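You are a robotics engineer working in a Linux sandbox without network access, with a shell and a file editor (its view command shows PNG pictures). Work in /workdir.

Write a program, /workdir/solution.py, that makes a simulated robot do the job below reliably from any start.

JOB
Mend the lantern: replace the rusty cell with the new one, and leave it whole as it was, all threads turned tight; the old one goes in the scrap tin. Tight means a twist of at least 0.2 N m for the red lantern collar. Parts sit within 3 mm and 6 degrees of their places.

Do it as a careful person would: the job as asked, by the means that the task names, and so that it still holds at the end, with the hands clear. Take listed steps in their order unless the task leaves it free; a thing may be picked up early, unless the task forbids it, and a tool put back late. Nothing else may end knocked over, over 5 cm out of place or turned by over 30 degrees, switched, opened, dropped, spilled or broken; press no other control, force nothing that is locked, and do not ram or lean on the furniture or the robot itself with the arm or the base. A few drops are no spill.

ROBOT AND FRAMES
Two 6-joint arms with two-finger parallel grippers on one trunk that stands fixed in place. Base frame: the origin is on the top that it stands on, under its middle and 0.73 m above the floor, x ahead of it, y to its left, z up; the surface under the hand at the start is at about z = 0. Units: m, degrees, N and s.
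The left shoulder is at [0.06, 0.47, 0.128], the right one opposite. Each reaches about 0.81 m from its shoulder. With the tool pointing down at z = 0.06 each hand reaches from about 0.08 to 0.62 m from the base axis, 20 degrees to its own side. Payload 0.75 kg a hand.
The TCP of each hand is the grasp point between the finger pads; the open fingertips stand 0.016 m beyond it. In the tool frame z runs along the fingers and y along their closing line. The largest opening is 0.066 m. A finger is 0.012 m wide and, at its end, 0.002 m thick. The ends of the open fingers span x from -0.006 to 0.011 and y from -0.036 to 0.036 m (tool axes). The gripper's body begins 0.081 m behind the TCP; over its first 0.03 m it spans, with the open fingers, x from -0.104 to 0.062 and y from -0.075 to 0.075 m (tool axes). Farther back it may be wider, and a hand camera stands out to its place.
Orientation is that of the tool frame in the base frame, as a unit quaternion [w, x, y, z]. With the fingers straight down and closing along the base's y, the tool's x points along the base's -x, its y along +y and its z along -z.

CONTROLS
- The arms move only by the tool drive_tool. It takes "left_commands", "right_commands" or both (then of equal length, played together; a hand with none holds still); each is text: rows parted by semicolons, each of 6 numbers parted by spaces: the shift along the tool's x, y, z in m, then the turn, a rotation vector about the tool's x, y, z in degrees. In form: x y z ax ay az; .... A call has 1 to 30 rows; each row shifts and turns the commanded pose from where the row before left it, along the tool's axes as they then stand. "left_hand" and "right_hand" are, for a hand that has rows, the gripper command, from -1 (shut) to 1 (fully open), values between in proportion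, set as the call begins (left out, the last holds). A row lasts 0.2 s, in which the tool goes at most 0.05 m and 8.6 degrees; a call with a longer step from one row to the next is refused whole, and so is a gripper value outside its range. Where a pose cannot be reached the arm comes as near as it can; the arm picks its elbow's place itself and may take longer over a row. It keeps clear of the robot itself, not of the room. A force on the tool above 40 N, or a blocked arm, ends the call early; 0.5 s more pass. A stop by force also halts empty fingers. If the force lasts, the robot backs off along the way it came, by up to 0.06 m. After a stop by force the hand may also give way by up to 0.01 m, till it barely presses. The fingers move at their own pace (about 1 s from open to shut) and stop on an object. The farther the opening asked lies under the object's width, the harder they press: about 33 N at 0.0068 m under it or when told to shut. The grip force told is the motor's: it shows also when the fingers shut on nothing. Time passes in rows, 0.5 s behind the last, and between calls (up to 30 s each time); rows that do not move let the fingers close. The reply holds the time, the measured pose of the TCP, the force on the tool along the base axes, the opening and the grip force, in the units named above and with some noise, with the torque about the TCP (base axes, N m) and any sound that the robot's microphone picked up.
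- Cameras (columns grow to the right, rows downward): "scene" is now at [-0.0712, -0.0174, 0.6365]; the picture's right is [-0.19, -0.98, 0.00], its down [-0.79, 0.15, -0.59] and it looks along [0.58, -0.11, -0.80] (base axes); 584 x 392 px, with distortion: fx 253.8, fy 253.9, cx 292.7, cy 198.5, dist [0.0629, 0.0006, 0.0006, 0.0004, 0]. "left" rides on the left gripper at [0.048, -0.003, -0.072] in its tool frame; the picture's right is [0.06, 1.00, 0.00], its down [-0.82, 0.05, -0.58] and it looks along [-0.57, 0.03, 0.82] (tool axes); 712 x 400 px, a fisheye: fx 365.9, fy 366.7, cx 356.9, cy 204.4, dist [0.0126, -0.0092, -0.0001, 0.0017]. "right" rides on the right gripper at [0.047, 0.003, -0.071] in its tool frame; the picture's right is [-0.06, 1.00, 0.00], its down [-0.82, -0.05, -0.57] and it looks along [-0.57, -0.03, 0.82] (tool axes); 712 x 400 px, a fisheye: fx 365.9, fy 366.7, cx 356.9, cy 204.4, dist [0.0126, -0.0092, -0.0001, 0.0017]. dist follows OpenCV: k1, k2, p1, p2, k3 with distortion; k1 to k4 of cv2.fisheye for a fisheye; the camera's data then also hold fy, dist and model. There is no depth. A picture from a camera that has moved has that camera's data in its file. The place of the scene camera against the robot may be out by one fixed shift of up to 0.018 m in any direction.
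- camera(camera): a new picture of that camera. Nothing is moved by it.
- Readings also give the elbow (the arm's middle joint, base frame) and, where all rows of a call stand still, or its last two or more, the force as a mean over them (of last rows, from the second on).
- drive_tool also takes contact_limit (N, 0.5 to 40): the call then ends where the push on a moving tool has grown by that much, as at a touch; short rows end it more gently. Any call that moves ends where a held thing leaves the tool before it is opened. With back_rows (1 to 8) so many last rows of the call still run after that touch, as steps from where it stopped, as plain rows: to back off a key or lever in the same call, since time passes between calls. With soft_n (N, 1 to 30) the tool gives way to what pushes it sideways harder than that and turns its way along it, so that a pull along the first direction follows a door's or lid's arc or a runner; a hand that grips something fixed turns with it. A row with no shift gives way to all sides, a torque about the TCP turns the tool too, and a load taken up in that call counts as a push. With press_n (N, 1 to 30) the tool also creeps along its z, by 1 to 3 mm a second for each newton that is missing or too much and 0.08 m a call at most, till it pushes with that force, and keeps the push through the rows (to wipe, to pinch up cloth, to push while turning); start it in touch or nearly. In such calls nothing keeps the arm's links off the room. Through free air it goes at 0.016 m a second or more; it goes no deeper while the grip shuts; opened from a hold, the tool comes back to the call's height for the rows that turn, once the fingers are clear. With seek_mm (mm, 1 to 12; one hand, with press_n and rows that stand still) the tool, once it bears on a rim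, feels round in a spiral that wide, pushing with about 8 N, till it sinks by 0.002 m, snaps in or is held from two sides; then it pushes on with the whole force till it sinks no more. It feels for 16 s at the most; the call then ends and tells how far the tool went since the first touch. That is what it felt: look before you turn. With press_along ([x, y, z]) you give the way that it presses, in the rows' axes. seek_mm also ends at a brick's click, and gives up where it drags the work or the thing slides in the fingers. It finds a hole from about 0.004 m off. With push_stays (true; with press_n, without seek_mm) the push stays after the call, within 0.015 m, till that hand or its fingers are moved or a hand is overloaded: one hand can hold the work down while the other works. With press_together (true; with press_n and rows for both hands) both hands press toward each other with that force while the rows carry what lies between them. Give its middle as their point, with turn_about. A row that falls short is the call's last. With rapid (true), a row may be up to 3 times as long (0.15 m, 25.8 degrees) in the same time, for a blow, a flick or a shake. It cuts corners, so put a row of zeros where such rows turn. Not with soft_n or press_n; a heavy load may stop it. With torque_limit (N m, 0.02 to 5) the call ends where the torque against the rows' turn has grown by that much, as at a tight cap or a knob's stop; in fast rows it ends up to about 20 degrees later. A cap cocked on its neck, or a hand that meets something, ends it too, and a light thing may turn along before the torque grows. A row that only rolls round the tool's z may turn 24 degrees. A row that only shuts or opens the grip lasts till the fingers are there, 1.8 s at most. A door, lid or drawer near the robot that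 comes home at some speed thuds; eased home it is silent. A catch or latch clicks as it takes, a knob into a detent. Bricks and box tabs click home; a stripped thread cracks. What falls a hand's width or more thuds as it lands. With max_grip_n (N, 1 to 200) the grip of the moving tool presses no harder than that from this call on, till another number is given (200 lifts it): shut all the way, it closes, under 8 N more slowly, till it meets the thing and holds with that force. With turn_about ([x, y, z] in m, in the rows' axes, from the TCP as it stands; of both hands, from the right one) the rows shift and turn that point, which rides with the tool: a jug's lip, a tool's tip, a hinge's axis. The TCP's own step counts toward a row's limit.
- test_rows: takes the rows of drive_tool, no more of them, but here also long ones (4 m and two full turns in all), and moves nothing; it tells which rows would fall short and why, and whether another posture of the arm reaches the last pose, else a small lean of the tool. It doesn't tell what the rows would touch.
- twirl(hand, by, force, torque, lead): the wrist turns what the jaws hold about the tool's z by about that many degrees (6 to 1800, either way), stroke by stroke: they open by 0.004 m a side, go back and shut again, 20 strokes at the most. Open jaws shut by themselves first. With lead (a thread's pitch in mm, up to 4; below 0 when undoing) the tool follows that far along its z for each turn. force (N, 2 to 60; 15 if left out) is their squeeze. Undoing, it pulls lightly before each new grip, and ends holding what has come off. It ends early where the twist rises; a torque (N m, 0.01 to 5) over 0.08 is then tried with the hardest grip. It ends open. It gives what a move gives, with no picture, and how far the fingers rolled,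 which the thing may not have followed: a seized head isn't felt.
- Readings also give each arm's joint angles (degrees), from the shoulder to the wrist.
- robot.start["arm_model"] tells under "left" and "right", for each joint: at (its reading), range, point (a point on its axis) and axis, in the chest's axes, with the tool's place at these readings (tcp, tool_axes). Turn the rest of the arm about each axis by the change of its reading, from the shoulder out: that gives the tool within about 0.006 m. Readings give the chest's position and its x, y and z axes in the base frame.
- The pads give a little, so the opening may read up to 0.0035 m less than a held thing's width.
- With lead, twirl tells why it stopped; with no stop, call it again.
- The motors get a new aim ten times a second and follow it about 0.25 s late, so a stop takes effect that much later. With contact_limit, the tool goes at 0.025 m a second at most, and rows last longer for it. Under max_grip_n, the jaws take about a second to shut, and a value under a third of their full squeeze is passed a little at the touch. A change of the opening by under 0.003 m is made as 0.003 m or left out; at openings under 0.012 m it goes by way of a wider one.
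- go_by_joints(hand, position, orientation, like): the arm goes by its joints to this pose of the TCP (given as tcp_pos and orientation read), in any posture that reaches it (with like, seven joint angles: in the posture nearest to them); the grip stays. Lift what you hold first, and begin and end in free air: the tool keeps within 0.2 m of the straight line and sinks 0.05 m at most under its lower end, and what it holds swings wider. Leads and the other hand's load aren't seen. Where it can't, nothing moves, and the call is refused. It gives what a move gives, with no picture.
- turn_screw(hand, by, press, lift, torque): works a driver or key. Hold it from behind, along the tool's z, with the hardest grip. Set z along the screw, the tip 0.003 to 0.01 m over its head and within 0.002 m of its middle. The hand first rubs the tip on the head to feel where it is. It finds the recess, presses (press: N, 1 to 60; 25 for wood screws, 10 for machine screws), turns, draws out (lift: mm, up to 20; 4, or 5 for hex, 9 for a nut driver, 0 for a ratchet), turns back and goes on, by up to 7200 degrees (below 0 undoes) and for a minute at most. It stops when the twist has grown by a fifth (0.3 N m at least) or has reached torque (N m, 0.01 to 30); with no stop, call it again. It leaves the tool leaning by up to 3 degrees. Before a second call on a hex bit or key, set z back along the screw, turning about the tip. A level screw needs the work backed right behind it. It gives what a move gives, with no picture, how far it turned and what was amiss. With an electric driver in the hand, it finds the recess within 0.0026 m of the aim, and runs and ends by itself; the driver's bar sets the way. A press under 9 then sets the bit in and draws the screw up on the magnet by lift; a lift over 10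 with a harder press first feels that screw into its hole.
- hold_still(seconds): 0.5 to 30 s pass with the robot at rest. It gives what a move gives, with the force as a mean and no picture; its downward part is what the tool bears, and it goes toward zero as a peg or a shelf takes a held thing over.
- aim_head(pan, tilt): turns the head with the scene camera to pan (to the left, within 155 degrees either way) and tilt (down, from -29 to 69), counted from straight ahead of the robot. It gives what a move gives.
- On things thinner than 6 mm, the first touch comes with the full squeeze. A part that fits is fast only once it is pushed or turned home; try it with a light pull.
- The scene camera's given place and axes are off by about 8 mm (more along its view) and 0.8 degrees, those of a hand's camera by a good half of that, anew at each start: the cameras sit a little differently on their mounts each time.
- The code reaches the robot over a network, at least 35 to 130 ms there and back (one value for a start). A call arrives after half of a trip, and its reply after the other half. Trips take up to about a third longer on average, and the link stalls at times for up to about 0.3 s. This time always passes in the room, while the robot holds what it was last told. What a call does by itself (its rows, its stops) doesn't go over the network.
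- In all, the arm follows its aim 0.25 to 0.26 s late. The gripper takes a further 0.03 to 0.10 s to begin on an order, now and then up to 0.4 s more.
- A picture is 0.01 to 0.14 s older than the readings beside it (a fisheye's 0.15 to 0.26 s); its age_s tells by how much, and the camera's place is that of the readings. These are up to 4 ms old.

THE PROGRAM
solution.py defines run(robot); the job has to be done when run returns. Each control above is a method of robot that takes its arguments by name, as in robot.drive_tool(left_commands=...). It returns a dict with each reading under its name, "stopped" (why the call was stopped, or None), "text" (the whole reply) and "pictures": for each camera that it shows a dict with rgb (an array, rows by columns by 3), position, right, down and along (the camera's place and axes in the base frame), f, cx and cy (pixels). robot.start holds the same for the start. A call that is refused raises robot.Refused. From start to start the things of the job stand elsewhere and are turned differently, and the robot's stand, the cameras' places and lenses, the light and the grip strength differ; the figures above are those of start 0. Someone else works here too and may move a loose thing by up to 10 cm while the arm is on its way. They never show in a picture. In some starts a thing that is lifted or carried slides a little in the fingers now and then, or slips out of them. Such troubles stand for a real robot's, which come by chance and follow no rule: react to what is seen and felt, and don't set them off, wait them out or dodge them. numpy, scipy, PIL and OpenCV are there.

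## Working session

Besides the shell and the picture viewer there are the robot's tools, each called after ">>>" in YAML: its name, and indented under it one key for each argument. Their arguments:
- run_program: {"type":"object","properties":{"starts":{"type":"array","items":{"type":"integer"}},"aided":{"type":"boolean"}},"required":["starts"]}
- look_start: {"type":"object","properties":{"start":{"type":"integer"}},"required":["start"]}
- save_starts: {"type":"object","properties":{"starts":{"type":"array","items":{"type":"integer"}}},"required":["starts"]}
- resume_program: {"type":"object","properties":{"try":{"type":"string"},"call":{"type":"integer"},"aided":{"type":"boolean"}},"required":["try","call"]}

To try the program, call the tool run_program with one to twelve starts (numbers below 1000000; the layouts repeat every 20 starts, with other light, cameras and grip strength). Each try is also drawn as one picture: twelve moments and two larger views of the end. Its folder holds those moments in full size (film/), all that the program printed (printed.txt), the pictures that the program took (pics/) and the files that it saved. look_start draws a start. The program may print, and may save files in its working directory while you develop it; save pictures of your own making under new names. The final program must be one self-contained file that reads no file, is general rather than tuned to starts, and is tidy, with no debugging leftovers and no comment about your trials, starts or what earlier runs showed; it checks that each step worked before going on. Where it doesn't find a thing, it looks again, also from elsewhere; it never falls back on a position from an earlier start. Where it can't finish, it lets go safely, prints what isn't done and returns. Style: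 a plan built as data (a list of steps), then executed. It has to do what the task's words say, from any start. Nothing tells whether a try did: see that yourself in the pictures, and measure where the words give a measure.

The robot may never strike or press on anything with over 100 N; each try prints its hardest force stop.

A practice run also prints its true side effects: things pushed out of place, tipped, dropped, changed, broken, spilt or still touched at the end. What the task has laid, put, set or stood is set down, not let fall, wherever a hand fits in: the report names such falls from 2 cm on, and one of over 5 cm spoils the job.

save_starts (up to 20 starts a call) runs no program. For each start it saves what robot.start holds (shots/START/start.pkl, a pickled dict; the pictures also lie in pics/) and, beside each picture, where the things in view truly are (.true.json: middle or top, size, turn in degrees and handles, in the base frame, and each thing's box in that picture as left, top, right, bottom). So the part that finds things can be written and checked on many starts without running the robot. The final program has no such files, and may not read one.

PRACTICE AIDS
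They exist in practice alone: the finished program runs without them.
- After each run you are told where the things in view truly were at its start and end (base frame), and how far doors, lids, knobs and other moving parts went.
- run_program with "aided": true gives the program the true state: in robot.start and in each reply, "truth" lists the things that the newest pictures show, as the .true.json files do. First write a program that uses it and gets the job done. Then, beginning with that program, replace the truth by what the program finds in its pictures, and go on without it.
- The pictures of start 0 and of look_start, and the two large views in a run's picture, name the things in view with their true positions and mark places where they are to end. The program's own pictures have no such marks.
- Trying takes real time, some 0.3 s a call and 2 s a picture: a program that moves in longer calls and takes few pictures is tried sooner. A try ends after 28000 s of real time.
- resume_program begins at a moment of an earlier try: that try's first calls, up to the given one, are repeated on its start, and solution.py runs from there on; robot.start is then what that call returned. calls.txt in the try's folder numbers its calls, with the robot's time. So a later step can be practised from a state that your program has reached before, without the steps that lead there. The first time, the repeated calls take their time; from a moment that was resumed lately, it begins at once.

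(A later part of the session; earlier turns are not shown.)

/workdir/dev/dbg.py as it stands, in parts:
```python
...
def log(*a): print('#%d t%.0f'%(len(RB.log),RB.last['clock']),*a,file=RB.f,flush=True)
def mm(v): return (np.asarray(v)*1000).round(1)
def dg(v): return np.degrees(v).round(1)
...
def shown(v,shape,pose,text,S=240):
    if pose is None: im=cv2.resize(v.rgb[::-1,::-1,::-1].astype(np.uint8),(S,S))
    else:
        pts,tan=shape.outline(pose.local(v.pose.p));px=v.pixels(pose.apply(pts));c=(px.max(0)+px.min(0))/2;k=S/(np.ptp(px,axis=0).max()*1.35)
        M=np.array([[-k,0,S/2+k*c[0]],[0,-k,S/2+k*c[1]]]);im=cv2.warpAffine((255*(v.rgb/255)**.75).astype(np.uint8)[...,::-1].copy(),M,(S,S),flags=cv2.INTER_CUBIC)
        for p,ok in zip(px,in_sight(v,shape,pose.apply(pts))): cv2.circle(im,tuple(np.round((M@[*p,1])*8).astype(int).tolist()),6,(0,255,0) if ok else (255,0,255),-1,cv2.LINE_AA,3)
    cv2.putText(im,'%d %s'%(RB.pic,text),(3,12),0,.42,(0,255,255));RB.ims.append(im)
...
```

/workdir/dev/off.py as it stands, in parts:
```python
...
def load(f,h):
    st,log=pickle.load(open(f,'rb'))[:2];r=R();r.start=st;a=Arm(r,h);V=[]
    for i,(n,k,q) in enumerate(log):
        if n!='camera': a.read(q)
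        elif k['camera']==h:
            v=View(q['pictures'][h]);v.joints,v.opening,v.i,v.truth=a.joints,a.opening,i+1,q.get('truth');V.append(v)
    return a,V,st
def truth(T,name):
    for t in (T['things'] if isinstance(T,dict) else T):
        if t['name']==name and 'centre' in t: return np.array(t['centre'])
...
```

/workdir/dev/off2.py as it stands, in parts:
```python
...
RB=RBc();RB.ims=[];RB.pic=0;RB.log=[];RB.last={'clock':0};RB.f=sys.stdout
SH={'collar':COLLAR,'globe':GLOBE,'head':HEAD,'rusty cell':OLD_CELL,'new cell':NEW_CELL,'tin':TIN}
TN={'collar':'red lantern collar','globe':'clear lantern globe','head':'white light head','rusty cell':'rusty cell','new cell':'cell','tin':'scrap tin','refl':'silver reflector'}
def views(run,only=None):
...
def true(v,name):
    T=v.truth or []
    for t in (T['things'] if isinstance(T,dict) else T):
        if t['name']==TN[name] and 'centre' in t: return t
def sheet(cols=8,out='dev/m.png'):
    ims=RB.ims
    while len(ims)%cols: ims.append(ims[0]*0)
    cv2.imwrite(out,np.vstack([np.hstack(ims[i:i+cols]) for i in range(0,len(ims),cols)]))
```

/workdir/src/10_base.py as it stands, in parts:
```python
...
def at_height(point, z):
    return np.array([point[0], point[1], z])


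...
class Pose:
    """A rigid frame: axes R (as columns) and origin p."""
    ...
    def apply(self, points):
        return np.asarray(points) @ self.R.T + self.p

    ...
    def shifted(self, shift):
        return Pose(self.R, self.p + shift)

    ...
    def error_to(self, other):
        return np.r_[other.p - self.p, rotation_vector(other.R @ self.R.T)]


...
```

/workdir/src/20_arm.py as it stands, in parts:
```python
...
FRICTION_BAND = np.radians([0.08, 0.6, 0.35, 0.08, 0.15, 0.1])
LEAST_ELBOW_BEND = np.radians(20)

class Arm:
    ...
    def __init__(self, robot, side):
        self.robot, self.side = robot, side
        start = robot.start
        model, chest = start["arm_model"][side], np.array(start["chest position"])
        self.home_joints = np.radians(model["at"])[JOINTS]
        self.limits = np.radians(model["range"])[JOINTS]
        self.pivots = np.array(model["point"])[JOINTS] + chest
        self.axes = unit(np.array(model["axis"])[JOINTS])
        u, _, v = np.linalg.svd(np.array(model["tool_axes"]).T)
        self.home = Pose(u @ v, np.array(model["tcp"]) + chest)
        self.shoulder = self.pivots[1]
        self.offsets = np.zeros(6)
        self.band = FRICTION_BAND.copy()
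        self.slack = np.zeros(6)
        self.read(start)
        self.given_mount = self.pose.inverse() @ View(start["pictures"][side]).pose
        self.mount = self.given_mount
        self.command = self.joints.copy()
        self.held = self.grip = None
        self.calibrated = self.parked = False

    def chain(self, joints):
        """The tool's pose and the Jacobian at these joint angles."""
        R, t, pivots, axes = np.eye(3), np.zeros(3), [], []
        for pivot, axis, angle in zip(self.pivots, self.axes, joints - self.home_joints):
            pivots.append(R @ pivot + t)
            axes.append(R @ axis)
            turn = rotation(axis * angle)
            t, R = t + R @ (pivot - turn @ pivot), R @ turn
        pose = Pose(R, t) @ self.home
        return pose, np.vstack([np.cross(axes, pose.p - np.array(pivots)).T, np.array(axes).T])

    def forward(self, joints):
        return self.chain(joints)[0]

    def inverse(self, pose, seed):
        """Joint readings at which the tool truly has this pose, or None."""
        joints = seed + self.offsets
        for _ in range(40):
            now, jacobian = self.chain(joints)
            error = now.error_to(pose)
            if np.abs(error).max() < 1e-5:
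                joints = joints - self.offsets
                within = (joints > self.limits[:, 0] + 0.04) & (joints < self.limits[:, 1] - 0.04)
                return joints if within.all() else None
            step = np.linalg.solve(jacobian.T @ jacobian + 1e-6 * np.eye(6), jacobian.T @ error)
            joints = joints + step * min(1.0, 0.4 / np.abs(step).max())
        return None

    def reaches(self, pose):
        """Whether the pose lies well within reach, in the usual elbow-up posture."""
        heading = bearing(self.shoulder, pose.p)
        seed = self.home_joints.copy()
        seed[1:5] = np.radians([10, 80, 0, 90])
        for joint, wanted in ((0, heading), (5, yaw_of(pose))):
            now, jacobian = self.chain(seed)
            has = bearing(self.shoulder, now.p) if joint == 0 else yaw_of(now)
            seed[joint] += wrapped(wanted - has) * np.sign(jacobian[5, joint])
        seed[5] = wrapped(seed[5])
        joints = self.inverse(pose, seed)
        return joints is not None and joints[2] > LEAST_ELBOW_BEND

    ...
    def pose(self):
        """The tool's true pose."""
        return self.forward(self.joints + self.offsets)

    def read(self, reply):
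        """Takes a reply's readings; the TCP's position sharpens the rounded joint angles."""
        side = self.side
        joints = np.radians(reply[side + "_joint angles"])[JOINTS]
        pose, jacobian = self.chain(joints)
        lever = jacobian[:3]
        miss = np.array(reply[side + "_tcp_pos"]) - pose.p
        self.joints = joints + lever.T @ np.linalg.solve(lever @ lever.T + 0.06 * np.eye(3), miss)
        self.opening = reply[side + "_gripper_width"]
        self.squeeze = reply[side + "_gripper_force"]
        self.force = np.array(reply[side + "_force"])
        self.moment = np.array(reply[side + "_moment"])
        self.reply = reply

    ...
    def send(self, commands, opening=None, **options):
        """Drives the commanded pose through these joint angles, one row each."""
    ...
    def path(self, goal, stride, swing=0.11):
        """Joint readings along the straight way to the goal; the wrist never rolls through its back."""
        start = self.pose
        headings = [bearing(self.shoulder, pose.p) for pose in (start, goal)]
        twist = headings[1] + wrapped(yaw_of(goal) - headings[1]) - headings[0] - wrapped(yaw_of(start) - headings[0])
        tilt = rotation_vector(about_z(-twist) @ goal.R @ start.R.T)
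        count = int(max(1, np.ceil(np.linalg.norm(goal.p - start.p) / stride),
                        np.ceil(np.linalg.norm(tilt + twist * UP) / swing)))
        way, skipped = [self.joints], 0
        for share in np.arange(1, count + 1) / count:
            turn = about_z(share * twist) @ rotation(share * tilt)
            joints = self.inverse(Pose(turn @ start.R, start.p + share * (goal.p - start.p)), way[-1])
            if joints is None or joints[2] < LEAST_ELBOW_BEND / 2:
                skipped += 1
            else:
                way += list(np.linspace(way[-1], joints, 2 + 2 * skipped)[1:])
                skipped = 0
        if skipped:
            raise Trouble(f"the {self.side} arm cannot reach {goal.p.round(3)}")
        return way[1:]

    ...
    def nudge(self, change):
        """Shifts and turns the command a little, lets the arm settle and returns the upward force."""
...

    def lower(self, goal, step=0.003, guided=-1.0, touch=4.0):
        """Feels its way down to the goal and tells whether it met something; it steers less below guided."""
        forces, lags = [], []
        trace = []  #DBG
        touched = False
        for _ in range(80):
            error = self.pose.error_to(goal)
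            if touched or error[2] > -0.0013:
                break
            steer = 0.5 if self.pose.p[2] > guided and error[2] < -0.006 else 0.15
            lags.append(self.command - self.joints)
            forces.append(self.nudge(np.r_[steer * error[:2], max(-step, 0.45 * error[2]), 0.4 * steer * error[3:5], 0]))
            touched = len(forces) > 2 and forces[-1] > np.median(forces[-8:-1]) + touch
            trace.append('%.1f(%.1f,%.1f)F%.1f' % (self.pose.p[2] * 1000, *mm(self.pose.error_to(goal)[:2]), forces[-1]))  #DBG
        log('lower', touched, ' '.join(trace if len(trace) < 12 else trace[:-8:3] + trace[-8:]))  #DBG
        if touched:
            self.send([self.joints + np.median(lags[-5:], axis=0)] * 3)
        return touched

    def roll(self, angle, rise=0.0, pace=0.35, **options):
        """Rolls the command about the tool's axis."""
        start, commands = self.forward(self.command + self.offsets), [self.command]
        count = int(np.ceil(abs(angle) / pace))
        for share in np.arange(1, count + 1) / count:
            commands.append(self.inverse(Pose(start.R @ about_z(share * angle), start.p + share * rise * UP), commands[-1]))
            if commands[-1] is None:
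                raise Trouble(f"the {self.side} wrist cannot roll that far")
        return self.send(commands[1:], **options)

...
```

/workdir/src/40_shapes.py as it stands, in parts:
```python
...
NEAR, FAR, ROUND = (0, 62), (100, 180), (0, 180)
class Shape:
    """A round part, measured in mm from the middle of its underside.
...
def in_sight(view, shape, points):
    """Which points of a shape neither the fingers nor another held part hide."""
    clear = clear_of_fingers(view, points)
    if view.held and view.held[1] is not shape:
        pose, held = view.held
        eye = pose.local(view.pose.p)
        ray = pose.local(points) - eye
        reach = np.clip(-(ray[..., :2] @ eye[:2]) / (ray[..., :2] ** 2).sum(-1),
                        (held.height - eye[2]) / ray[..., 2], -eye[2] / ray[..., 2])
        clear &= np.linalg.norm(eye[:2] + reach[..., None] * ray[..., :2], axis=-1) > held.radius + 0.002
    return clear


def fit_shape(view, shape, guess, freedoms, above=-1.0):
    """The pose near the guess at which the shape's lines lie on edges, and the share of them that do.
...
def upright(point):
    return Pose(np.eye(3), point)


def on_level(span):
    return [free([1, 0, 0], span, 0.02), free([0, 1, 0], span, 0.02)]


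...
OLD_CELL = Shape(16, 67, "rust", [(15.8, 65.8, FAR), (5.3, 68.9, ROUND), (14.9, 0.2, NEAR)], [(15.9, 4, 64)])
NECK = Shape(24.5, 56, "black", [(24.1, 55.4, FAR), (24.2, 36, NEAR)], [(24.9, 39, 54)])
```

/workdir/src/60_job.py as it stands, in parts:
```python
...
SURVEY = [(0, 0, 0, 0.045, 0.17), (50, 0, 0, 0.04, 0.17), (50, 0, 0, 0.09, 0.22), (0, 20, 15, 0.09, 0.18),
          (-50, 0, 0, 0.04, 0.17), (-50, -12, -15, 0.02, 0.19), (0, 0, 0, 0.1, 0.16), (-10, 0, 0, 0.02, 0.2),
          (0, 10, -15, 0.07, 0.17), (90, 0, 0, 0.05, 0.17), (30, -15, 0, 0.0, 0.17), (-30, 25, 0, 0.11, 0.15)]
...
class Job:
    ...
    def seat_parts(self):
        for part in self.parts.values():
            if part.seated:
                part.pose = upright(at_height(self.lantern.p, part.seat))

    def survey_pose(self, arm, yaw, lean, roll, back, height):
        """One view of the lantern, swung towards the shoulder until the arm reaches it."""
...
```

```bash
cd /workdir; python - <<'E'
import json,glob
for s in range(20):
    T={}
    for f in glob.glob(f'shots/{s}/pics/*.true.json')+glob.glob(f'shots/{s}/*.true.json'):
        d=json.load(open(f)); d=d['things'] if isinstance(d,dict) else d
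        for t in d:
            if 'centre' in t: T[t['name']]=t
    print(s,*['%s %s y%d'%(n[:5],[round(x*1000) for x in T[n]['centre']],T[n]['yaw']) if n in T else n+' ?' for n in ('red lantern foot','cell','scrap tin','leaflet')],sep=' | ')
print(T['leaflet'] if 'leaflet' in T else '')
E
```

```text
0 | red l [329, 160, 28] y-90 | cell [319, 50, 35] y66 | scrap [349, -82, 20] y-166 | leafl [554, 165, 133] y-88
1 | red l [329, 110, 28] y-90 | cell [332, -40, 35] y100 | scrap [265, -185, 20] y-78 | leafl [590, 196, 133] y-74
2 | red l [279, 160, 28] y-90 | cell [247, 79, 35] y69 | scrap [302, -131, 20] y-88 | leafl [581, 147, 133] y-99
3 | red l [329, 160, 28] y-90 | cell [201, -4, 35] y87 | scrap [348, -5, 20] y-96 | leafl [562, 239, 133] y-79
4 | red l [329, 110, 28] y-90 | cell [233, -17, 35] y73 | scrap [381, -82, 20] y-75 | leafl [605, 216, 133] y-100
5 | red l [329, 160, 28] y-90 | cell [387, 27, 35] y-180 | scrap tin ? | leaflet ?
6 | red l [279, 110, 28] y-90 | cell [366, -90, 35] y52 | scrap [162, -64, 20] y26 | leafl [547, 201, 133] y-94
7 | red l [279, 60, 28] y-90 | cell [356, -37, 35] y-126 | scrap [264, -196, 20] y-122 | leafl [588, 105, 133] y-95
8 | red l [329, 10, 28] y-90 | cell [246, -37, 35] y122 | scrap [292, -229, 20] y-176 | leafl [590, -6, 133] y-70
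9 | red l [329, 160, 28] y-90 | cell [367, 14, 35] y-47 | scrap [265, -137, 20] y-82 | leafl [564, 222, 133] y-84
10 | red l [279, 160, 28] y-90 | cell [324, 18, 35] y131 | scrap tin ? | leaflet ?
11 | red l [329, 60, 28] y-90 | cell [209, -103, 35] y-154 | scrap [316, -158, 20] y120 | leafl [573, 103, 133] y-90
12 | red l [329, 60, 28] y-90 | cell [236, -71, 35] y162 | scrap [362, -115, 20] y-90 | leafl [547, -22, 133] y-91
13 | red l [329, 110, 28] y-90 | cell [392, -39, 35] y-100 | scrap [275, -177, 20] y-119 | leafl [606, 59, 133] y-72
14 | red l [329, 110, 28] y-90 | cell [326, 192, 35] y-70 | scrap [329, -83, 20] y-109 | leafl [665, 140, 133] y-91
15 | red l [329, 160, 28] y-90 | cell [196, -24, 35] y-151 | scrap [427, -37, 20] y-35 | leafl [642, 235, 133] y-87
16 | red l [329, 10, 28] y-90 | cell [297, -149, 35] y158 | scrap [408, -215, 20] y-105 | leafl [586, 118, 133] y-79
17 | red l [279, 110, 28] y-90 | cell [179, -92, 35] y55 | scrap [292, -155, 20] y-76 | leafl [538, 16, 133] y-102
18 | red l [329, 60, 28] y-90 | cell [153, 52, 35] y136 | scrap [426, -133, 20] y70 | leafl [640, 0, 133] y-89
19 | red lantern foot ? | cell [226, -23, 35] y54 | scrap tin ? | leafl [551, 192, 133] y-93
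{'name': 'leaflet', 'centre': [0.551, 0.192, 0.133], 'size': [0.42, 0.193, 0.265], 'yaw': -93.0, 'tilt': 0, 'foot_top_z': [0.0, 0.265], 'box': [16, 70, 407, 454]}
```

```bash
cd /workdir; cat dev/t4.py; python - <<'E'
exec(open('dev/off2.py').read())
ims=[]
for run,calls in (('016_start7',[393]),('016_start16',[394]),('016_start3',[315,371,421,483])):
    for v in views(run,calls):
        ims.append(cv2.resize((255*(v.rgb/255)**.7).astype(np.uint8)[::-1,::-1,::-1][:,156:556],(520,520),interpolation=cv2.INTER_CUBIC))
cv2.imwrite('dev/m.png',np.vstack([np.hstack(ims[:3]),np.hstack(ims[3:])]))
E
```

```text
exec(open('dev/off2.py').read())
st=pickle.load(open('shots/0/start.pkl','rb'));RB.start=st;job=Job(RB);job.lantern=upright([.326,.162,0]);job.seat_parts()
a=job.arms[1];print(dg(a.limits).T)
for e in SURVEY:
    p=job.survey_pose(a,*e)
    if p is None: print(e,None);continue
    try: w=a.path(p,.03);a.joints=w[-1];print(e,mm(p.p),dg(w[-1]))
    except Trouble as t: print(e,mm(p.p),t,dg(p.R[:,2]))
p=job.survey_pose(a,0,0,0,0.1,0.16)
for dz in (0,.005):
    pose=p.shifted(dz*UP);heading = bearing(a.shoulder, pose.p);seed = a.home_joints.copy();seed[1:5] = np.radians([10, 80, 0, 90])
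    for joint, wanted in ((0, heading), (5, yaw_of(pose))):
        now, jacobian = a.chain(seed);has = bearing(a.shoulder, now.p) if joint == 0 else yaw_of(now);seed[joint] += wrapped(wanted - has) * np.sign(jacobian[5, joint])
    j=a.inverse(pose,seed);print(dg(seed),j is not None and dg(j))
for r in np.arange(.5,.6,.01):
    pose=hand_pose(at_height(a.shoulder,.16)+[r,0,0],0);j=a.inverse(pose,np.radians([0,10,80,0,90,0]));print(round(r,2),j is not None and dg(j))
```

View /workdir/dev/m.png

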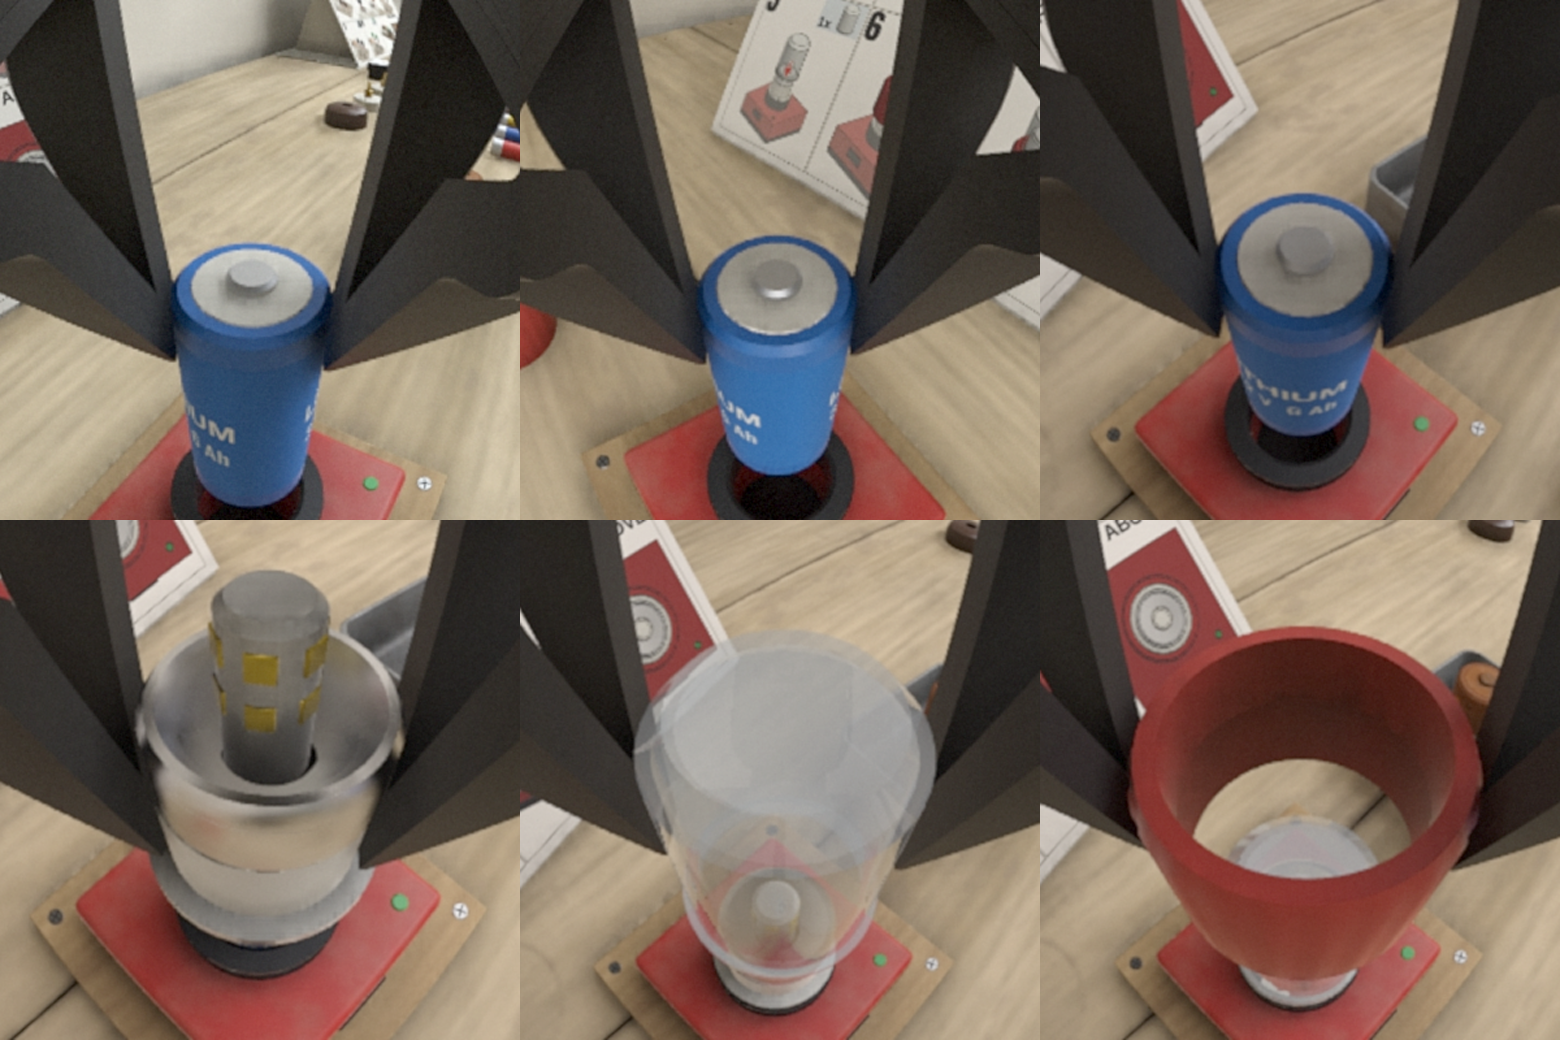

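```bash
cd /workdir; sed -n 630,640p runs/016_start3/calls.txt | cut -c1-200; cat > solution.py <<'E'
def run(robot):
    Z="0 0 0 0 0 0"
    def turn(a):
        r=robot.drive_tool(left_commands=f"0 0 0 0 0 {a};{Z};{Z};{Z}")
        ex=[l for l in r['text'].split('\n') if l and not l.startswith(('clock','left','right','chest','head pan','taken'))]
        return r,'%.2f/%.1f%s'%(r['left_moment'][2],r['left_joint angles'][6],ex or '')
    r=robot.hold_still(seconds=1);print(r['left_moment'],r['left_joint angles'])
    r=robot.drive_tool(left_commands=f"{Z};{Z};{Z}",left_hand=1);print('open',r['left_moment'],r['left_joint angles'])
    print('free +',*[turn(3)[1] for _ in range(4)])
    print('free -',*[turn(-3)[1] for _ in range(4)])
    r=robot.drive_tool(left_commands=f"{Z};{Z};{Z}",left_hand=-1,max_grip_n=25);print('shut',r['left_moment'],r['left_joint angles'])
    print('undo',*[turn(-1)[1] for _ in range(10)])
    print('undo',*[turn(-5)[1] for _ in range(8)])
    out=[]
    for i in range(40):
        r,t=turn(5);out.append(t)
        if abs(r['left_moment'][2])>1.5 or r['stopped']: break
    print('tighten',*out)
    robot.drive_tool(left_commands=f"{Z};{Z};{Z}",left_hand=1)
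E
```

```text
630 807.0 s drive_tool
631 809.3 s drive_tool
632 810.1 s drive_tool
633 811.7 s drive_tool
634 813.0 s drive_tool
635 814.2 s drive_tool
636 815.2 s hold_still
637 815.3 s camera
638 816.6 s drive_tool
639 819.8 s drive_tool
640 820.5 s drive_tool
```

>>> resume_program:
  try: "016_start3"
  call: 635
  aided: true

```text
start 3: the program ran to its end; ended at 909 s after 70 calls; force stops 0; side effects: none; picture: runs/017_start3/film.png
truly, at the start (base frame, m): cell middle [0.201, -0.004, 0.035], turned 87.0 degrees; white light head middle [0.33, 0.16, 0.085], turned -90.0 degrees; silver reflector middle [0.33, 0.16, 0.09], turned -90.0 degrees; clear lantern globe middle [0.33, 0.16, 0.092], turned -90.0 degrees; red lantern collar middle [0.33, 0.16, 0.059], turned -90.0 degrees; scrap tin top [0.348, -0.005, 0.004], turned -96.0 degrees; scrap tin middle [0.348, -0.005, 0.02], turned -96.0 degrees; leaflet middle [0.562, 0.239, 0.133], turned -79.0 degrees; red lantern foot middle [0.329, 0.16, 0.028], turned -90.0 degrees; porcelain fuse cover middle [0.38, -0.36, 0.016], turned -86.0 degrees; red cartridge fuse middle [0.275, -0.368, 0.011], turned -86.0 degrees; brown switch dome middle [0.49, -0.335, 0.013], turned -90.0 degrees
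truly, at the end (base frame, m): cell middle [0.33, 0.159, 0.043], turned 111.0 degrees; white light head middle [0.331, 0.158, 0.085], turned -86.0 degrees; silver reflector middle [0.33, 0.157, 0.09], turned -86.0 degrees; clear lantern globe middle [0.33, 0.159, 0.092], turned -89.0 degrees; red lantern collar middle [0.33, 0.159, 0.059], turned 71.0 degrees; rusty cell middle [0.348, -0.004, 0.039], turned -98.0 degrees; scrap tin top [0.348, -0.005, 0.004], turned -96.0 degrees; red lantern foot middle [0.329, 0.159, 0.028], turned -90.0 degrees; scrap tin middle [0.348, -0.005, 0.02], turned -96.0 degrees; blue cartridge fuse middle [0.275, -0.434, 0.011], turned -87.0 degrees; porcelain fuse cover middle [0.38, -0.43, 0.016], turned -88.0 degrees; leaflet middle [0.562, 0.239, 0.133], turned -79.0 degrees; red cartridge fuse middle [0.275, -0.368, 0.011], turned -86.0 degrees; yellow cartridge fuse middle [0.275, -0.5, 0.011], turned -95.0 degrees; porcelain fuse cover middle [0.38, -0.5, 0.016], turned -93.0 degrees; porcelain fuse cover middle [0.38, -0.36, 0.016], turned -86.0 degrees
[0.09, -0.02, 0.34] [49.2, 16.1, 0.0, 100.1, 0.4, 62.8, 71.4]
open [0.09, 0.07, 0.0] [49.2, 16.4, 0.0, 100.1, 0.4, 62.7, 69.0]
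free + -0.01/66.7 -0.01/63.4 0.02/60.5 0.03/57.5
free - 0.02/60.2 0.04/63.5 -0.02/66.5 0.00/69.2
shut [0.12, -0.07, -0.02] [49.3, 16.5, 0.0, 100.0, 0.1, 62.6, 69.2]
undo -0.07/69.5 -0.11/70.6 -0.25/70.6 -0.32/70.6 -0.39/71.6 -0.34/72.8 -0.35/73.9 -0.34/75.2 -0.29/75.9 -0.31/77.1
undo -0.23/82.2 -0.20/87.9 -0.04/94.0 -0.10/98.5 -0.04/103.9 -0.05/108.9 -0.08/113.8 -0.08/118.3
tighten 0.06/114.4 0.07/109.8 0.00/104.9 0.09/99.8 0.07/95.1 0.12/90.2 0.08/85.1 0.22/81.4 0.30/76.4 0.37/72.2 0.38/67.0 0.43/62.5 0.88/60.1 0.72/54.4 0.55/48.2 0.68/44.2 0.31/36.7 0.56/33.2 0.68/29.1 0.86/25.1 0.52/18.2 0.31/11.3 0.52/7.9 0.64/3.8 0.96/0.9 0.51/-7.0 0.37/-13.2 0.64/-16.5 0.82/-20.5 0.62/-26.6 0.30/-33.5 0.45/-37.8 0.52/-42.3 0.79/-45.6 0.70/-50.6 0.56/-57.4 0.60/-61.3 0.38/-68.2 0.15/-74.6 0.33/-78.6
```

```bash
cd /workdir; cat runs/016_start0/printed.txt | tail -3; cat >> dev/t4.py <<'E'
E
cat > dev/t5.py <<'E'
exec(open('dev/off2.py').read())
st=pickle.load(open('shots/0/start.pkl','rb'));RB.start=st;job=Job(RB);job.lantern=upright([.326,.162,0]);job.seat_parts()
a=job.arms[1];print(dg(a.limits).T)
for e in SURVEY:
    p=job.survey_pose(a,*e)
    if p is None: print(e,None);continue
    try: w=a.path(p,.03);a.joints=w[-1];print(e,mm(p.p),dg(w[-1]))
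    except Trouble as t:
        print(e,mm(p.p),t,dg(p.R[:,2]))
        print('from prev',a.inverse(p,a.joints))
E
python dev/t5.py
```

```text
Stopped: the right arm cannot reach [0.282 0.058 0.155]. Not done: find the lantern, the new cell and the tin; unscrew the collar; take the collar off; take the globe off; take the light head with its reflector off; put the rusty cell in the scrap tin; put the new cell in; put the light head back; put the globe back; put the collar back; screw the collar tight; take the hands away
[[-175. -104.    2. -175. -105. -175.]
 [ 175.   70.  178.  175.  126.  175.]]
(0, 0, 0, 0.045, 0.17) [292.1  81.4 156. ] [67.2 43.6 37.9  0.  83.6 -0. ]
(50, 0, 0, 0.04, 0.17) [265.8  98.  164.6] [70.4 39.8 44.2 -1.1 76.1 53.3]
(50, 0, 0, 0.09, 0.22) [218.7  84.7 197.5] [74.7 38.3 39.5 -1.9 87.4 57.3]
(0, 20, 15, 0.09, 0.18) [328.1  63.5 180. ] [ 57.3  40.8  40.6  18.3  81.9 -12.5]
(-50, 0, 0, 0.04, 0.17) [322.3  74.3 164.6] [ 63.9  39.8  44.2   1.1  76.1 -53.4]
(-50, -12, -15, 0.02, 0.19) [278.5  80.7 171.7] [ 75.4  39.6  44.8 -21.5  80.  -40.1]
(0, 0, 0, 0.1, 0.16) [282.   57.3 154.9] the right arm cannot reach [0.282 0.057 0.155] [  1.9   4.6 -57.1]
from prev [ 1.172  0.839  0.498  0.     1.719 -0.001]
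(-10, 0, 0, 0.02, 0.2) [295.5  80.5 181.2] [ 66.8  38.6  43.1   0.1  78.4 -10.4]
(0, 10, -15, 0.07, 0.17) [258.6  98.6 164.5] [ 76.4  50.   25.4 -17.2  92.1   8.6]
(90, 0, 0, 0.05, 0.17) [252.1 115.2 167.9] [72.6 38.3 47.5 -2.4 69.4 95.7]
(30, -15, 0, 0.0, 0.17) [293.   83.7 164.1] [64.4 42.7 38.7  8.3 82.2 25.3]
(-30, 25, 0, 0.11, 0.15) [339.8  52.9 156.5] [ 56.5  36.5  52.7  16.8  72.  -43.3]
```

```bash
cd /workdir; python - <<'E'
import re
p='src/20_arm.py';s=open(p).read()
s=s.replace("""            joints = joints + step * min(1.0, 0.4 / np.abs(step).max())
""","""            joints = joints + step * min(1.0, 0.3 / np.abs(step).max())
            joints[2] = max(joints[2], LEAST_ELBOW_BEND / 4)
""")
open(p,'w').write(s)
E
cat >> dev/t5.py <<'E'
a.joints=np.radians([75.4,39.6,44.8,-21.5,80.,-40.1]);p=job.survey_pose(a,0,0,0,.1,.16)
oi=a.inverse
def inv(pose,seed):
    r=oi(pose,seed);print('  ',mm(pose.p),None if r is None else dg(r));return r
a.inverse=inv
print(len(a.path(p,.03)))
E
python dev/t5.py | tail -22
```

```text
(0, 0, 0, 0.045, 0.17) [292.1  81.4 156. ] [67.2 43.6 37.9  0.  83.6 -0. ]
(50, 0, 0, 0.04, 0.17) [265.8  98.  164.6] [70.4 39.8 44.2 -1.1 76.1 53.3]
(50, 0, 0, 0.09, 0.22) [218.7  84.7 197.5] [74.7 38.3 39.5 -1.9 87.4 57.3]
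(0, 20, 15, 0.09, 0.18) [328.1  63.5 180. ] [ 57.3  40.8  40.6  18.3  81.9 -12.5]
(-50, 0, 0, 0.04, 0.17) [322.3  74.3 164.6] [ 63.9  39.8  44.2   1.1  76.1 -53.4]
(-50, -12, -15, 0.02, 0.19) [278.5  80.7 171.7] [ 75.4  39.6  44.8 -21.5  80.  -40.1]
(0, 0, 0, 0.1, 0.16) [282.   57.3 154.9] the right arm cannot reach [0.282 0.057 0.155] [  1.9   4.6 -57.1]
from prev [ 1.172  0.839  0.498  0.     1.719 -0.001]
(-10, 0, 0, 0.02, 0.2) [295.5  80.5 181.2] [ 66.8  38.6  43.1   0.1  78.4 -10.4]
(0, 10, -15, 0.07, 0.17) [258.6  98.6 164.5] [ 76.4  50.   25.4 -17.2  92.1   8.6]
(90, 0, 0, 0.05, 0.17) [252.1 115.2 167.9] [72.6 38.3 47.5 -2.4 69.4 95.7]
(30, -15, 0, 0.0, 0.17) [293.   83.7 164.1] [64.4 42.7 38.7  8.3 82.2 25.3]
(-30, 25, 0, 0.11, 0.15) [339.8  52.9 156.5] [ 56.5  36.5  52.7  16.8  72.  -43.3]
   [278.4  78.4 169.9] [ 74.8  42.6  38.9 -19.7  85.7 -36.8]
   [278.9  75.7 168. ] [ 74.1  45.7  32.7 -17.8  91.1 -33.3]
   [279.3  73.1 166.2] [ 73.3  49.1  26.  -15.7  96.4 -29.6]
   [279.8  70.5 164.3] [ 72.4  53.1  18.1 -13.5 102.  -25.8]
   [280.2  67.8 162.4] None
   [280.6  65.2 160.5] None
   [281.1  62.6 158.7] None
   [281.5  60.  156.8] None
   [282.   57.3 154.9] NoneTraceback (most recent call last):
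  File "/workdir/dev/t5.py", line 16, in <module>
    print(len(a.path(p,.03)))
              ~~~~~~^^^^^^^
  File "<string>", line 322, in path
Trouble: the right arm cannot reach [0.282 0.057 0.155]
```

```bash
cd /workdir; cat >> dev/t5.py <<'E'
E
python - <<'E'
exec(open('dev/off2.py').read())
st=pickle.load(open('shots/0/start.pkl','rb'));RB.start=st;job=Job(RB);job.lantern=upright([.326,.162,0]);job.seat_parts()
a=job.arms[1]
a.joints=np.radians([75.4,39.6,44.8,-21.5,80.,-40.1]);p=job.survey_pose(a,0,0,0,.1,.16)
print(p.R, a.pose.R)
oi=a.inverse
def inv(pose,seed):
    r=oi(pose,seed);r2=oi(pose,a.joints);print('  ',mm(pose.p),pose.R[:,2],dg(pose.error_to(p)[3:]),None if r is None else dg(r),None if r2 is None else dg(r2));return r
a.inverse=inv
try: print(len(a.path(p,.03)))
except Trouble: pass
print(oi(p,a.joints), a.forward(oi(p,a.joints)).error_to(p))
E
```

```text
[[-0.386 -0.922  0.034]
 [-0.918  0.388  0.08 ]
 [-0.087  0.    -0.996]] [[ 0.435 -0.799  0.415]
 [-0.9   -0.405  0.164]
 [ 0.037 -0.445 -0.895]]
   [278.4  78.4 169.9] [ 0.381  0.119 -0.917] [  6.9  23.9 -42. ] [ 74.8  42.6  38.9 -19.7  85.7 -36.8] [ 74.8  42.6  38.9 -19.7  85.7 -36.8]
   [278.9  75.7 168. ] [ 0.341  0.083 -0.936] [  7.   20.5 -36.9] [ 74.1  45.7  32.7 -17.8  91.1 -33.3] [ 74.1  45.7  32.7 -17.8  91.1 -33.3]
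   [279.3  73.1 166.2] [ 0.297  0.055 -0.953] [  6.8  17.2 -31.7] [ 73.3  49.1  26.  -15.7  96.4 -29.6] [ 73.3  49.1  26.1 -15.7  96.4 -29.6]
   [279.8  70.5 164.3] [ 0.251  0.037 -0.967] [  6.3  14.  -26.5] [ 72.4  53.1  18.1 -13.5 102.  -25.8] [ 72.4  53.1  18.1 -13.5 102.  -25.8]
   [280.2  67.8 162.4] [ 0.204  0.027 -0.979] [  5.6  10.9 -21.2] None None
   [280.6  65.2 160.5] [ 0.157  0.027 -0.987] [  4.6   7.9 -16. ] None None
   [281.1  62.6 158.7] [ 0.112  0.037 -0.993] [  3.3   5.1 -10.7] None None
   [281.5  60.  156.8] [ 0.071  0.055 -0.996] [ 1.8  2.5 -5.3] None [ 68.2  51.7  21.1  -2.7 102.8  -5.2]
   [282.   57.3 154.9] [ 0.034  0.08  -0.996] [ 0. -0.  0.] None [67.2 48.1 28.5  0.  98.5 -0. ]
[ 1.172  0.839  0.498  0.     1.719 -0.001] [ 0.  0.  0. -0.  0. -0.]
```

```bash
cd /workdir; python - <<'E'
exec(open('dev/off2.py').read())
st=pickle.load(open('shots/0/start.pkl','rb'));RB.start=st;job=Job(RB)
a=job.arms[1]
for e in range(0,40,4): print(e,'%.5f'%np.linalg.det(a.chain(np.radians([67,48,e,0,98,0]))[1]))
E
sed -i 's|joints\[2\] = max(joints\[2\], LEAST_ELBOW_BEND / 4)|joints[2] = max(joints[2], 0.75 * LEAST_ELBOW_BEND)|; s|if joints is None or joints\[2\] < LEAST_ELBOW_BEND / 2:|if joints is None:|' src/20_arm.py; python dev/t5.py | tail -12
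```

```text
0 0.00861
4 0.00572
8 0.00263
12 -0.00063
16 -0.00401
20 -0.00748
24 -0.01100
28 -0.01451
32 -0.01798
36 -0.02135
(30, -15, 0, 0.0, 0.17) [293.   83.7 164.1] [64.4 42.7 38.7  8.3 82.2 25.3]
(-30, 25, 0, 0.11, 0.15) [339.8  52.9 156.5] [ 56.5  36.5  52.7  16.8  72.  -43.3]
   [278.4  78.4 169.9] [ 74.8  42.6  38.9 -19.7  85.7 -36.8]
   [278.9  75.7 168. ] [ 74.1  45.7  32.7 -17.8  91.1 -33.3]
   [279.3  73.1 166.2] [ 73.3  49.1  26.  -15.7  96.4 -29.6]
   [279.8  70.5 164.3] [ 72.4  53.1  18.1 -13.5 102.  -25.8]
   [280.2  67.8 162.4] None
   [280.6  65.2 160.5] None
   [281.1  62.6 158.7] None
   [281.5  60.  156.8] [ 68.2  51.7  21.1  -2.7 102.8  -5.2]
   [282.   57.3 154.9] [67.2 48.1 28.5  0.  98.5 -0. ]
12
```

```bash
cd /workdir; cp -r src dev/src_v016; python - <<'E'
def sub(p,a,b,n=1):
    s=open(p).read(); assert s.count(a)>=1,(p,a); open(p,'w').write(s.replace(a,b) if n==0 else s.replace(a,b,n))
A='src/20_arm.py'
sub(A,"LEAST_ELBOW_BEND = np.radians(20)","STRAIGHT_ELBOW, EASY_ELBOW = np.radians([15, 24])")
sub(A,"0.75 * LEAST_ELBOW_BEND","STRAIGHT_ELBOW")
sub(A,"joints[2] > LEAST_ELBOW_BEND","joints[2] > EASY_ELBOW")
sub(A,"""        self.shoulder = self.pivots[1]
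""","""        self.shoulder = self.pivots[1]
        self.origin = np.zeros(3)
""")
sub(A,"        pose = Pose(R, t) @ self.home\n        return pose, np.vstack([np.cross(axes, pose.p - np.array(pivots)).T, np.array(axes).T])",
      "        pose = Pose(R, t) @ self.home\n        return pose.shifted(self.origin), np.vstack([np.cross(axes, pose.p - np.array(pivots)).T, np.array(axes).T])")
sub(A,'miss = np.array(reply[side + "_tcp_pos"]) - pose.p','miss = self.origin + reply[side + "_tcp_pos"] - pose.p')
s=open(A).read()
i=s.index("    def lower(");j=s.index("    def roll(")
s=s[:i]+'''    def lower(self, goal, touch=4.0, guided=(-1.0, -1.0)):
        """Feels its way down to the goal and tells whether it met something.

        guided: the heights between which other things may guide the load, and a firmer push is allowed."""
        forces, lags, push = [], [], 0.0
        trace = []  #DBG
        for _ in range(80):
            error, height = self.pose.error_to(goal), self.pose.p[2]
            touched = push > (FIRM_PUSH if guided[0] < height < guided[1] else touch)
            if touched or error[2] > -0.0013:
                break
            if push > 2.5:
                goal, error[:2] = Pose(goal.R, at_height(self.pose.p, goal.p[2])), 0
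            steer = 0.5 if height > guided[1] and error[2] < -0.006 else 0.15
            sink = max(-0.002 if push > 2.5 else -0.003, 0.45 * error[2])
            lags.append(self.command - self.joints)
            forces.append(self.nudge(np.r_[steer * error[:2], sink, 0.4 * steer * error[3:5], 0]))
            push = forces[-1] - np.median(forces[-12:-1]) if len(forces) > 2 else 0.0
            trace.append('%.1f(%.1f,%.1f)F%.1f' % (self.pose.p[2] * 1000, *mm(self.pose.error_to(goal)[:2]), forces[-1]))  #DBG
        log('lower', touched, ' '.join(trace if len(trace) < 12 else trace[:-8:3] + trace[-8:]), 'maxF %.1f' % max(forces[:-2] or [0]))  #DBG
        if touched:
            self.send([self.joints + np.median(lags[-7:], axis=0)] * 3)
        return touched

'''+s[j:]
s=s.replace("STRAIGHT_ELBOW, EASY_ELBOW = np.radians([15, 24])\n","STRAIGHT_ELBOW, EASY_ELBOW = np.radians([15, 24])\nFIRM_PUSH = 9.0\n")
open(A,'w').write(s)

S='src/40_shapes.py'
sub(S,"> held.radius + 0.002","> held.extent + 0.001")
sub(S,'NECK = Shape(24.5, 56, "black", [(24.1, 55.4, FAR), (24.2, 36, NEAR)], [(24.9, 39, 54)])','NECK = Shape(24.5, 56, "black", [(24.2, 36, (0, 75))], [(24.9, 39, 54)])')
E
cat > dev/t6.py <<'E'
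exec(open('dev/off2.py').read())
N2=Shape(24.5,56,"black",[(24.1,55.4,(70,130)),(24.2,36,(0,75))],[(24.9,39,54)])
for run,calls,lan in (('016_start7',[393],[280,62.8]),('016_start16',[394],[328.9,8.1]),('016_start3',[315,371,421,483],[325.7,160.5])):
    for v in views(run,calls):
        T={t['name']:t for t in v.truth if 'centre' in t} if isinstance(v.truth,list) else {t['name']:t for t in v.truth['things'] if 'centre' in t}
        name=[k for k,x in SH.items() if x is v.held[1]][0]
        rel=(np.array(T[TN[name]]['centre'])-T['red lantern foot']['centre']-[.001,0,0])[:2]*1000
        c=v.held[0].apply([0,0,v.held[1].height/2])
        for sh in (NECK,N2):
            pose,score=fit_shape(v,sh,upright([lan[0]/1000,lan[1]/1000,0]),on_level(.005))
            print(run,v.i,name,mm(pose.p[:2])-lan,'%.2f'%score,'held-neck',mm(c-pose.p)[:2],'true',rel)
            shown(v,sh,pose,'%.2f'%score,300)
sheet(6)
E
python dev/t6.py
```

```text
016_start7 393 new cell [0. 0.] 0.00 held-neck [-1.   0.4] true [ 0. -1.]
016_start7 393 new cell [-0.6  0.8] 0.73 held-neck [-0.3 -0.4] true [ 0. -1.]
016_start16 394 new cell [0. 0.] 0.00 held-neck [4.7 6.9] true [4. 8.]
016_start16 394 new cell [ 0.7 -0.8] 0.76 held-neck [4.  7.6] true [4. 8.]
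016_start3 315 new cell [-1.1  0.7] 0.79 held-neck [ 1.  -1.6] true [ 0. -2.]
016_start3 315 new cell [-1.   0.8] 0.76 held-neck [ 1.  -1.7] true [ 0. -2.]
016_start3 371 head [-0.2  0.3] 0.70 held-neck [-0.3 -1. ] true [ 0. -2.]
016_start3 371 head [-0.2  0.3] 0.70 held-neck [-0.3 -1. ] true [ 0. -2.]
016_start3 421 globe [ 2.  -2.1] 0.68 held-neck [-3.2  2.3] true [-1.  0.]
016_start3 421 globe [ 2.  -2.1] 0.68 held-neck [-3.2  2.3] true [-1.  0.]
016_start3 483 collar [ 1.8 -1.6] 0.91 held-neck [-1.6  0.7] true [ 1. -1.]
016_start3 483 collar [ 1.8 -1.6] 0.91 held-neck [-1.6  0.7] true [ 1. -1.]
```

View /workdir/dev/m.png

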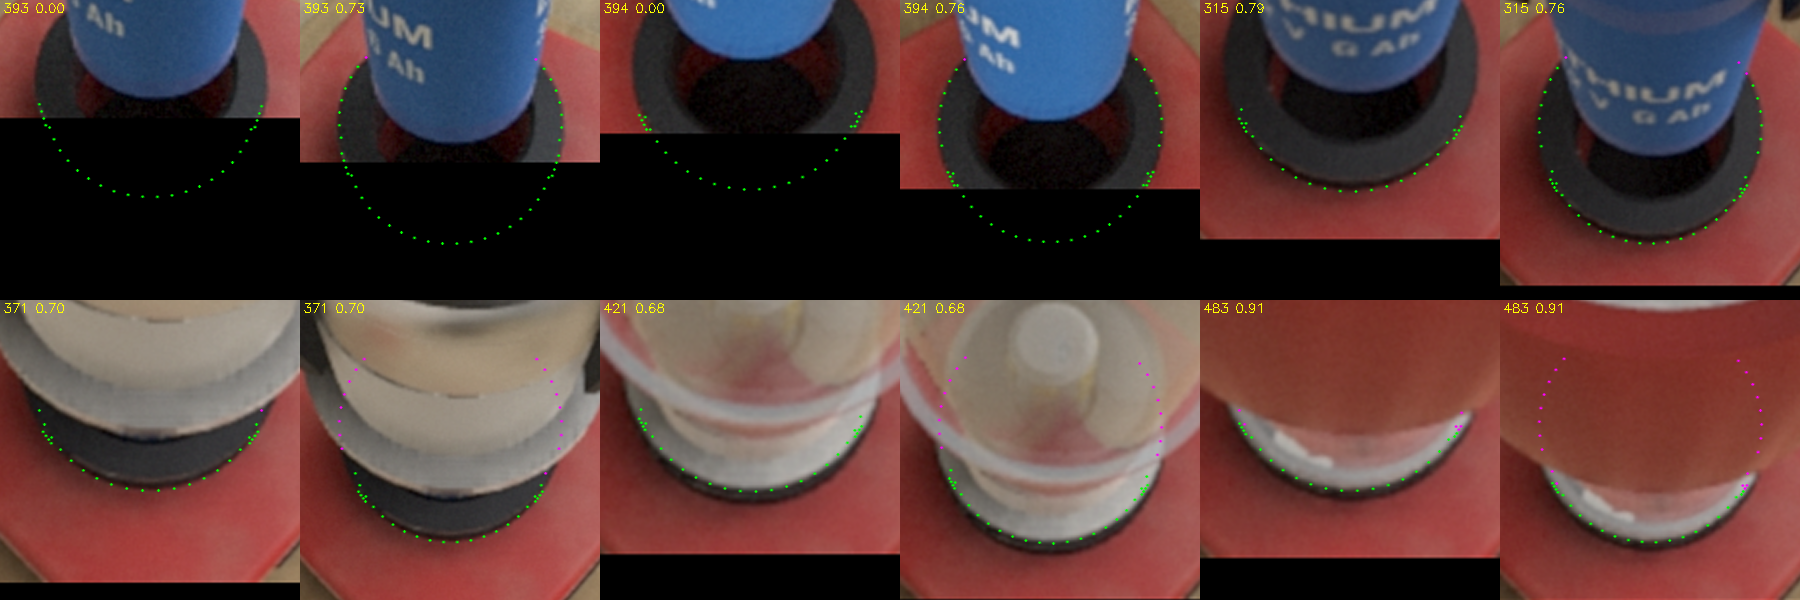

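```bash
cd /workdir; sed -i 's|^N2=.*|N2=Shape(24.5,56,"black",[(24.4,58,(0,75)),(24.2,36,(0,50))],[]);NECK=Shape(24.5,56,"black",[(24.4,56,(0,75)),(24.2,36,(0,50))],[])|; s|(\x27016_start7\x27,\[393\],\[280,62.8\]),(\x27016_start16\x27,\[394\],\[328.9,8.1\]),(\x27016_start3\x27,\[315,371,421,483\],\[325.7,160.5\]))|(\x27016_start3\x27,[421,483],[325.7,160.5]),)|; s|,300)|,400)|; s|sheet(6)|sheet(4)|' dev/t6.py; python dev/t6.py
```

```text
016_start3 421 globe [ 0.9 -0.9] 0.61 held-neck [-2.1  1.1] true [-1.  0.]
016_start3 421 globe [ 0.8 -0.7] 0.61 held-neck [-1.9  0.9] true [-1.  0.]
016_start3 483 collar [ 0.6 -0.5] 0.61 held-neck [-0.4 -0.5] true [ 1. -1.]
016_start3 483 collar [ 0.3 -0.3] 0.81 held-neck [-0.1 -0.6] true [ 1. -1.]
```

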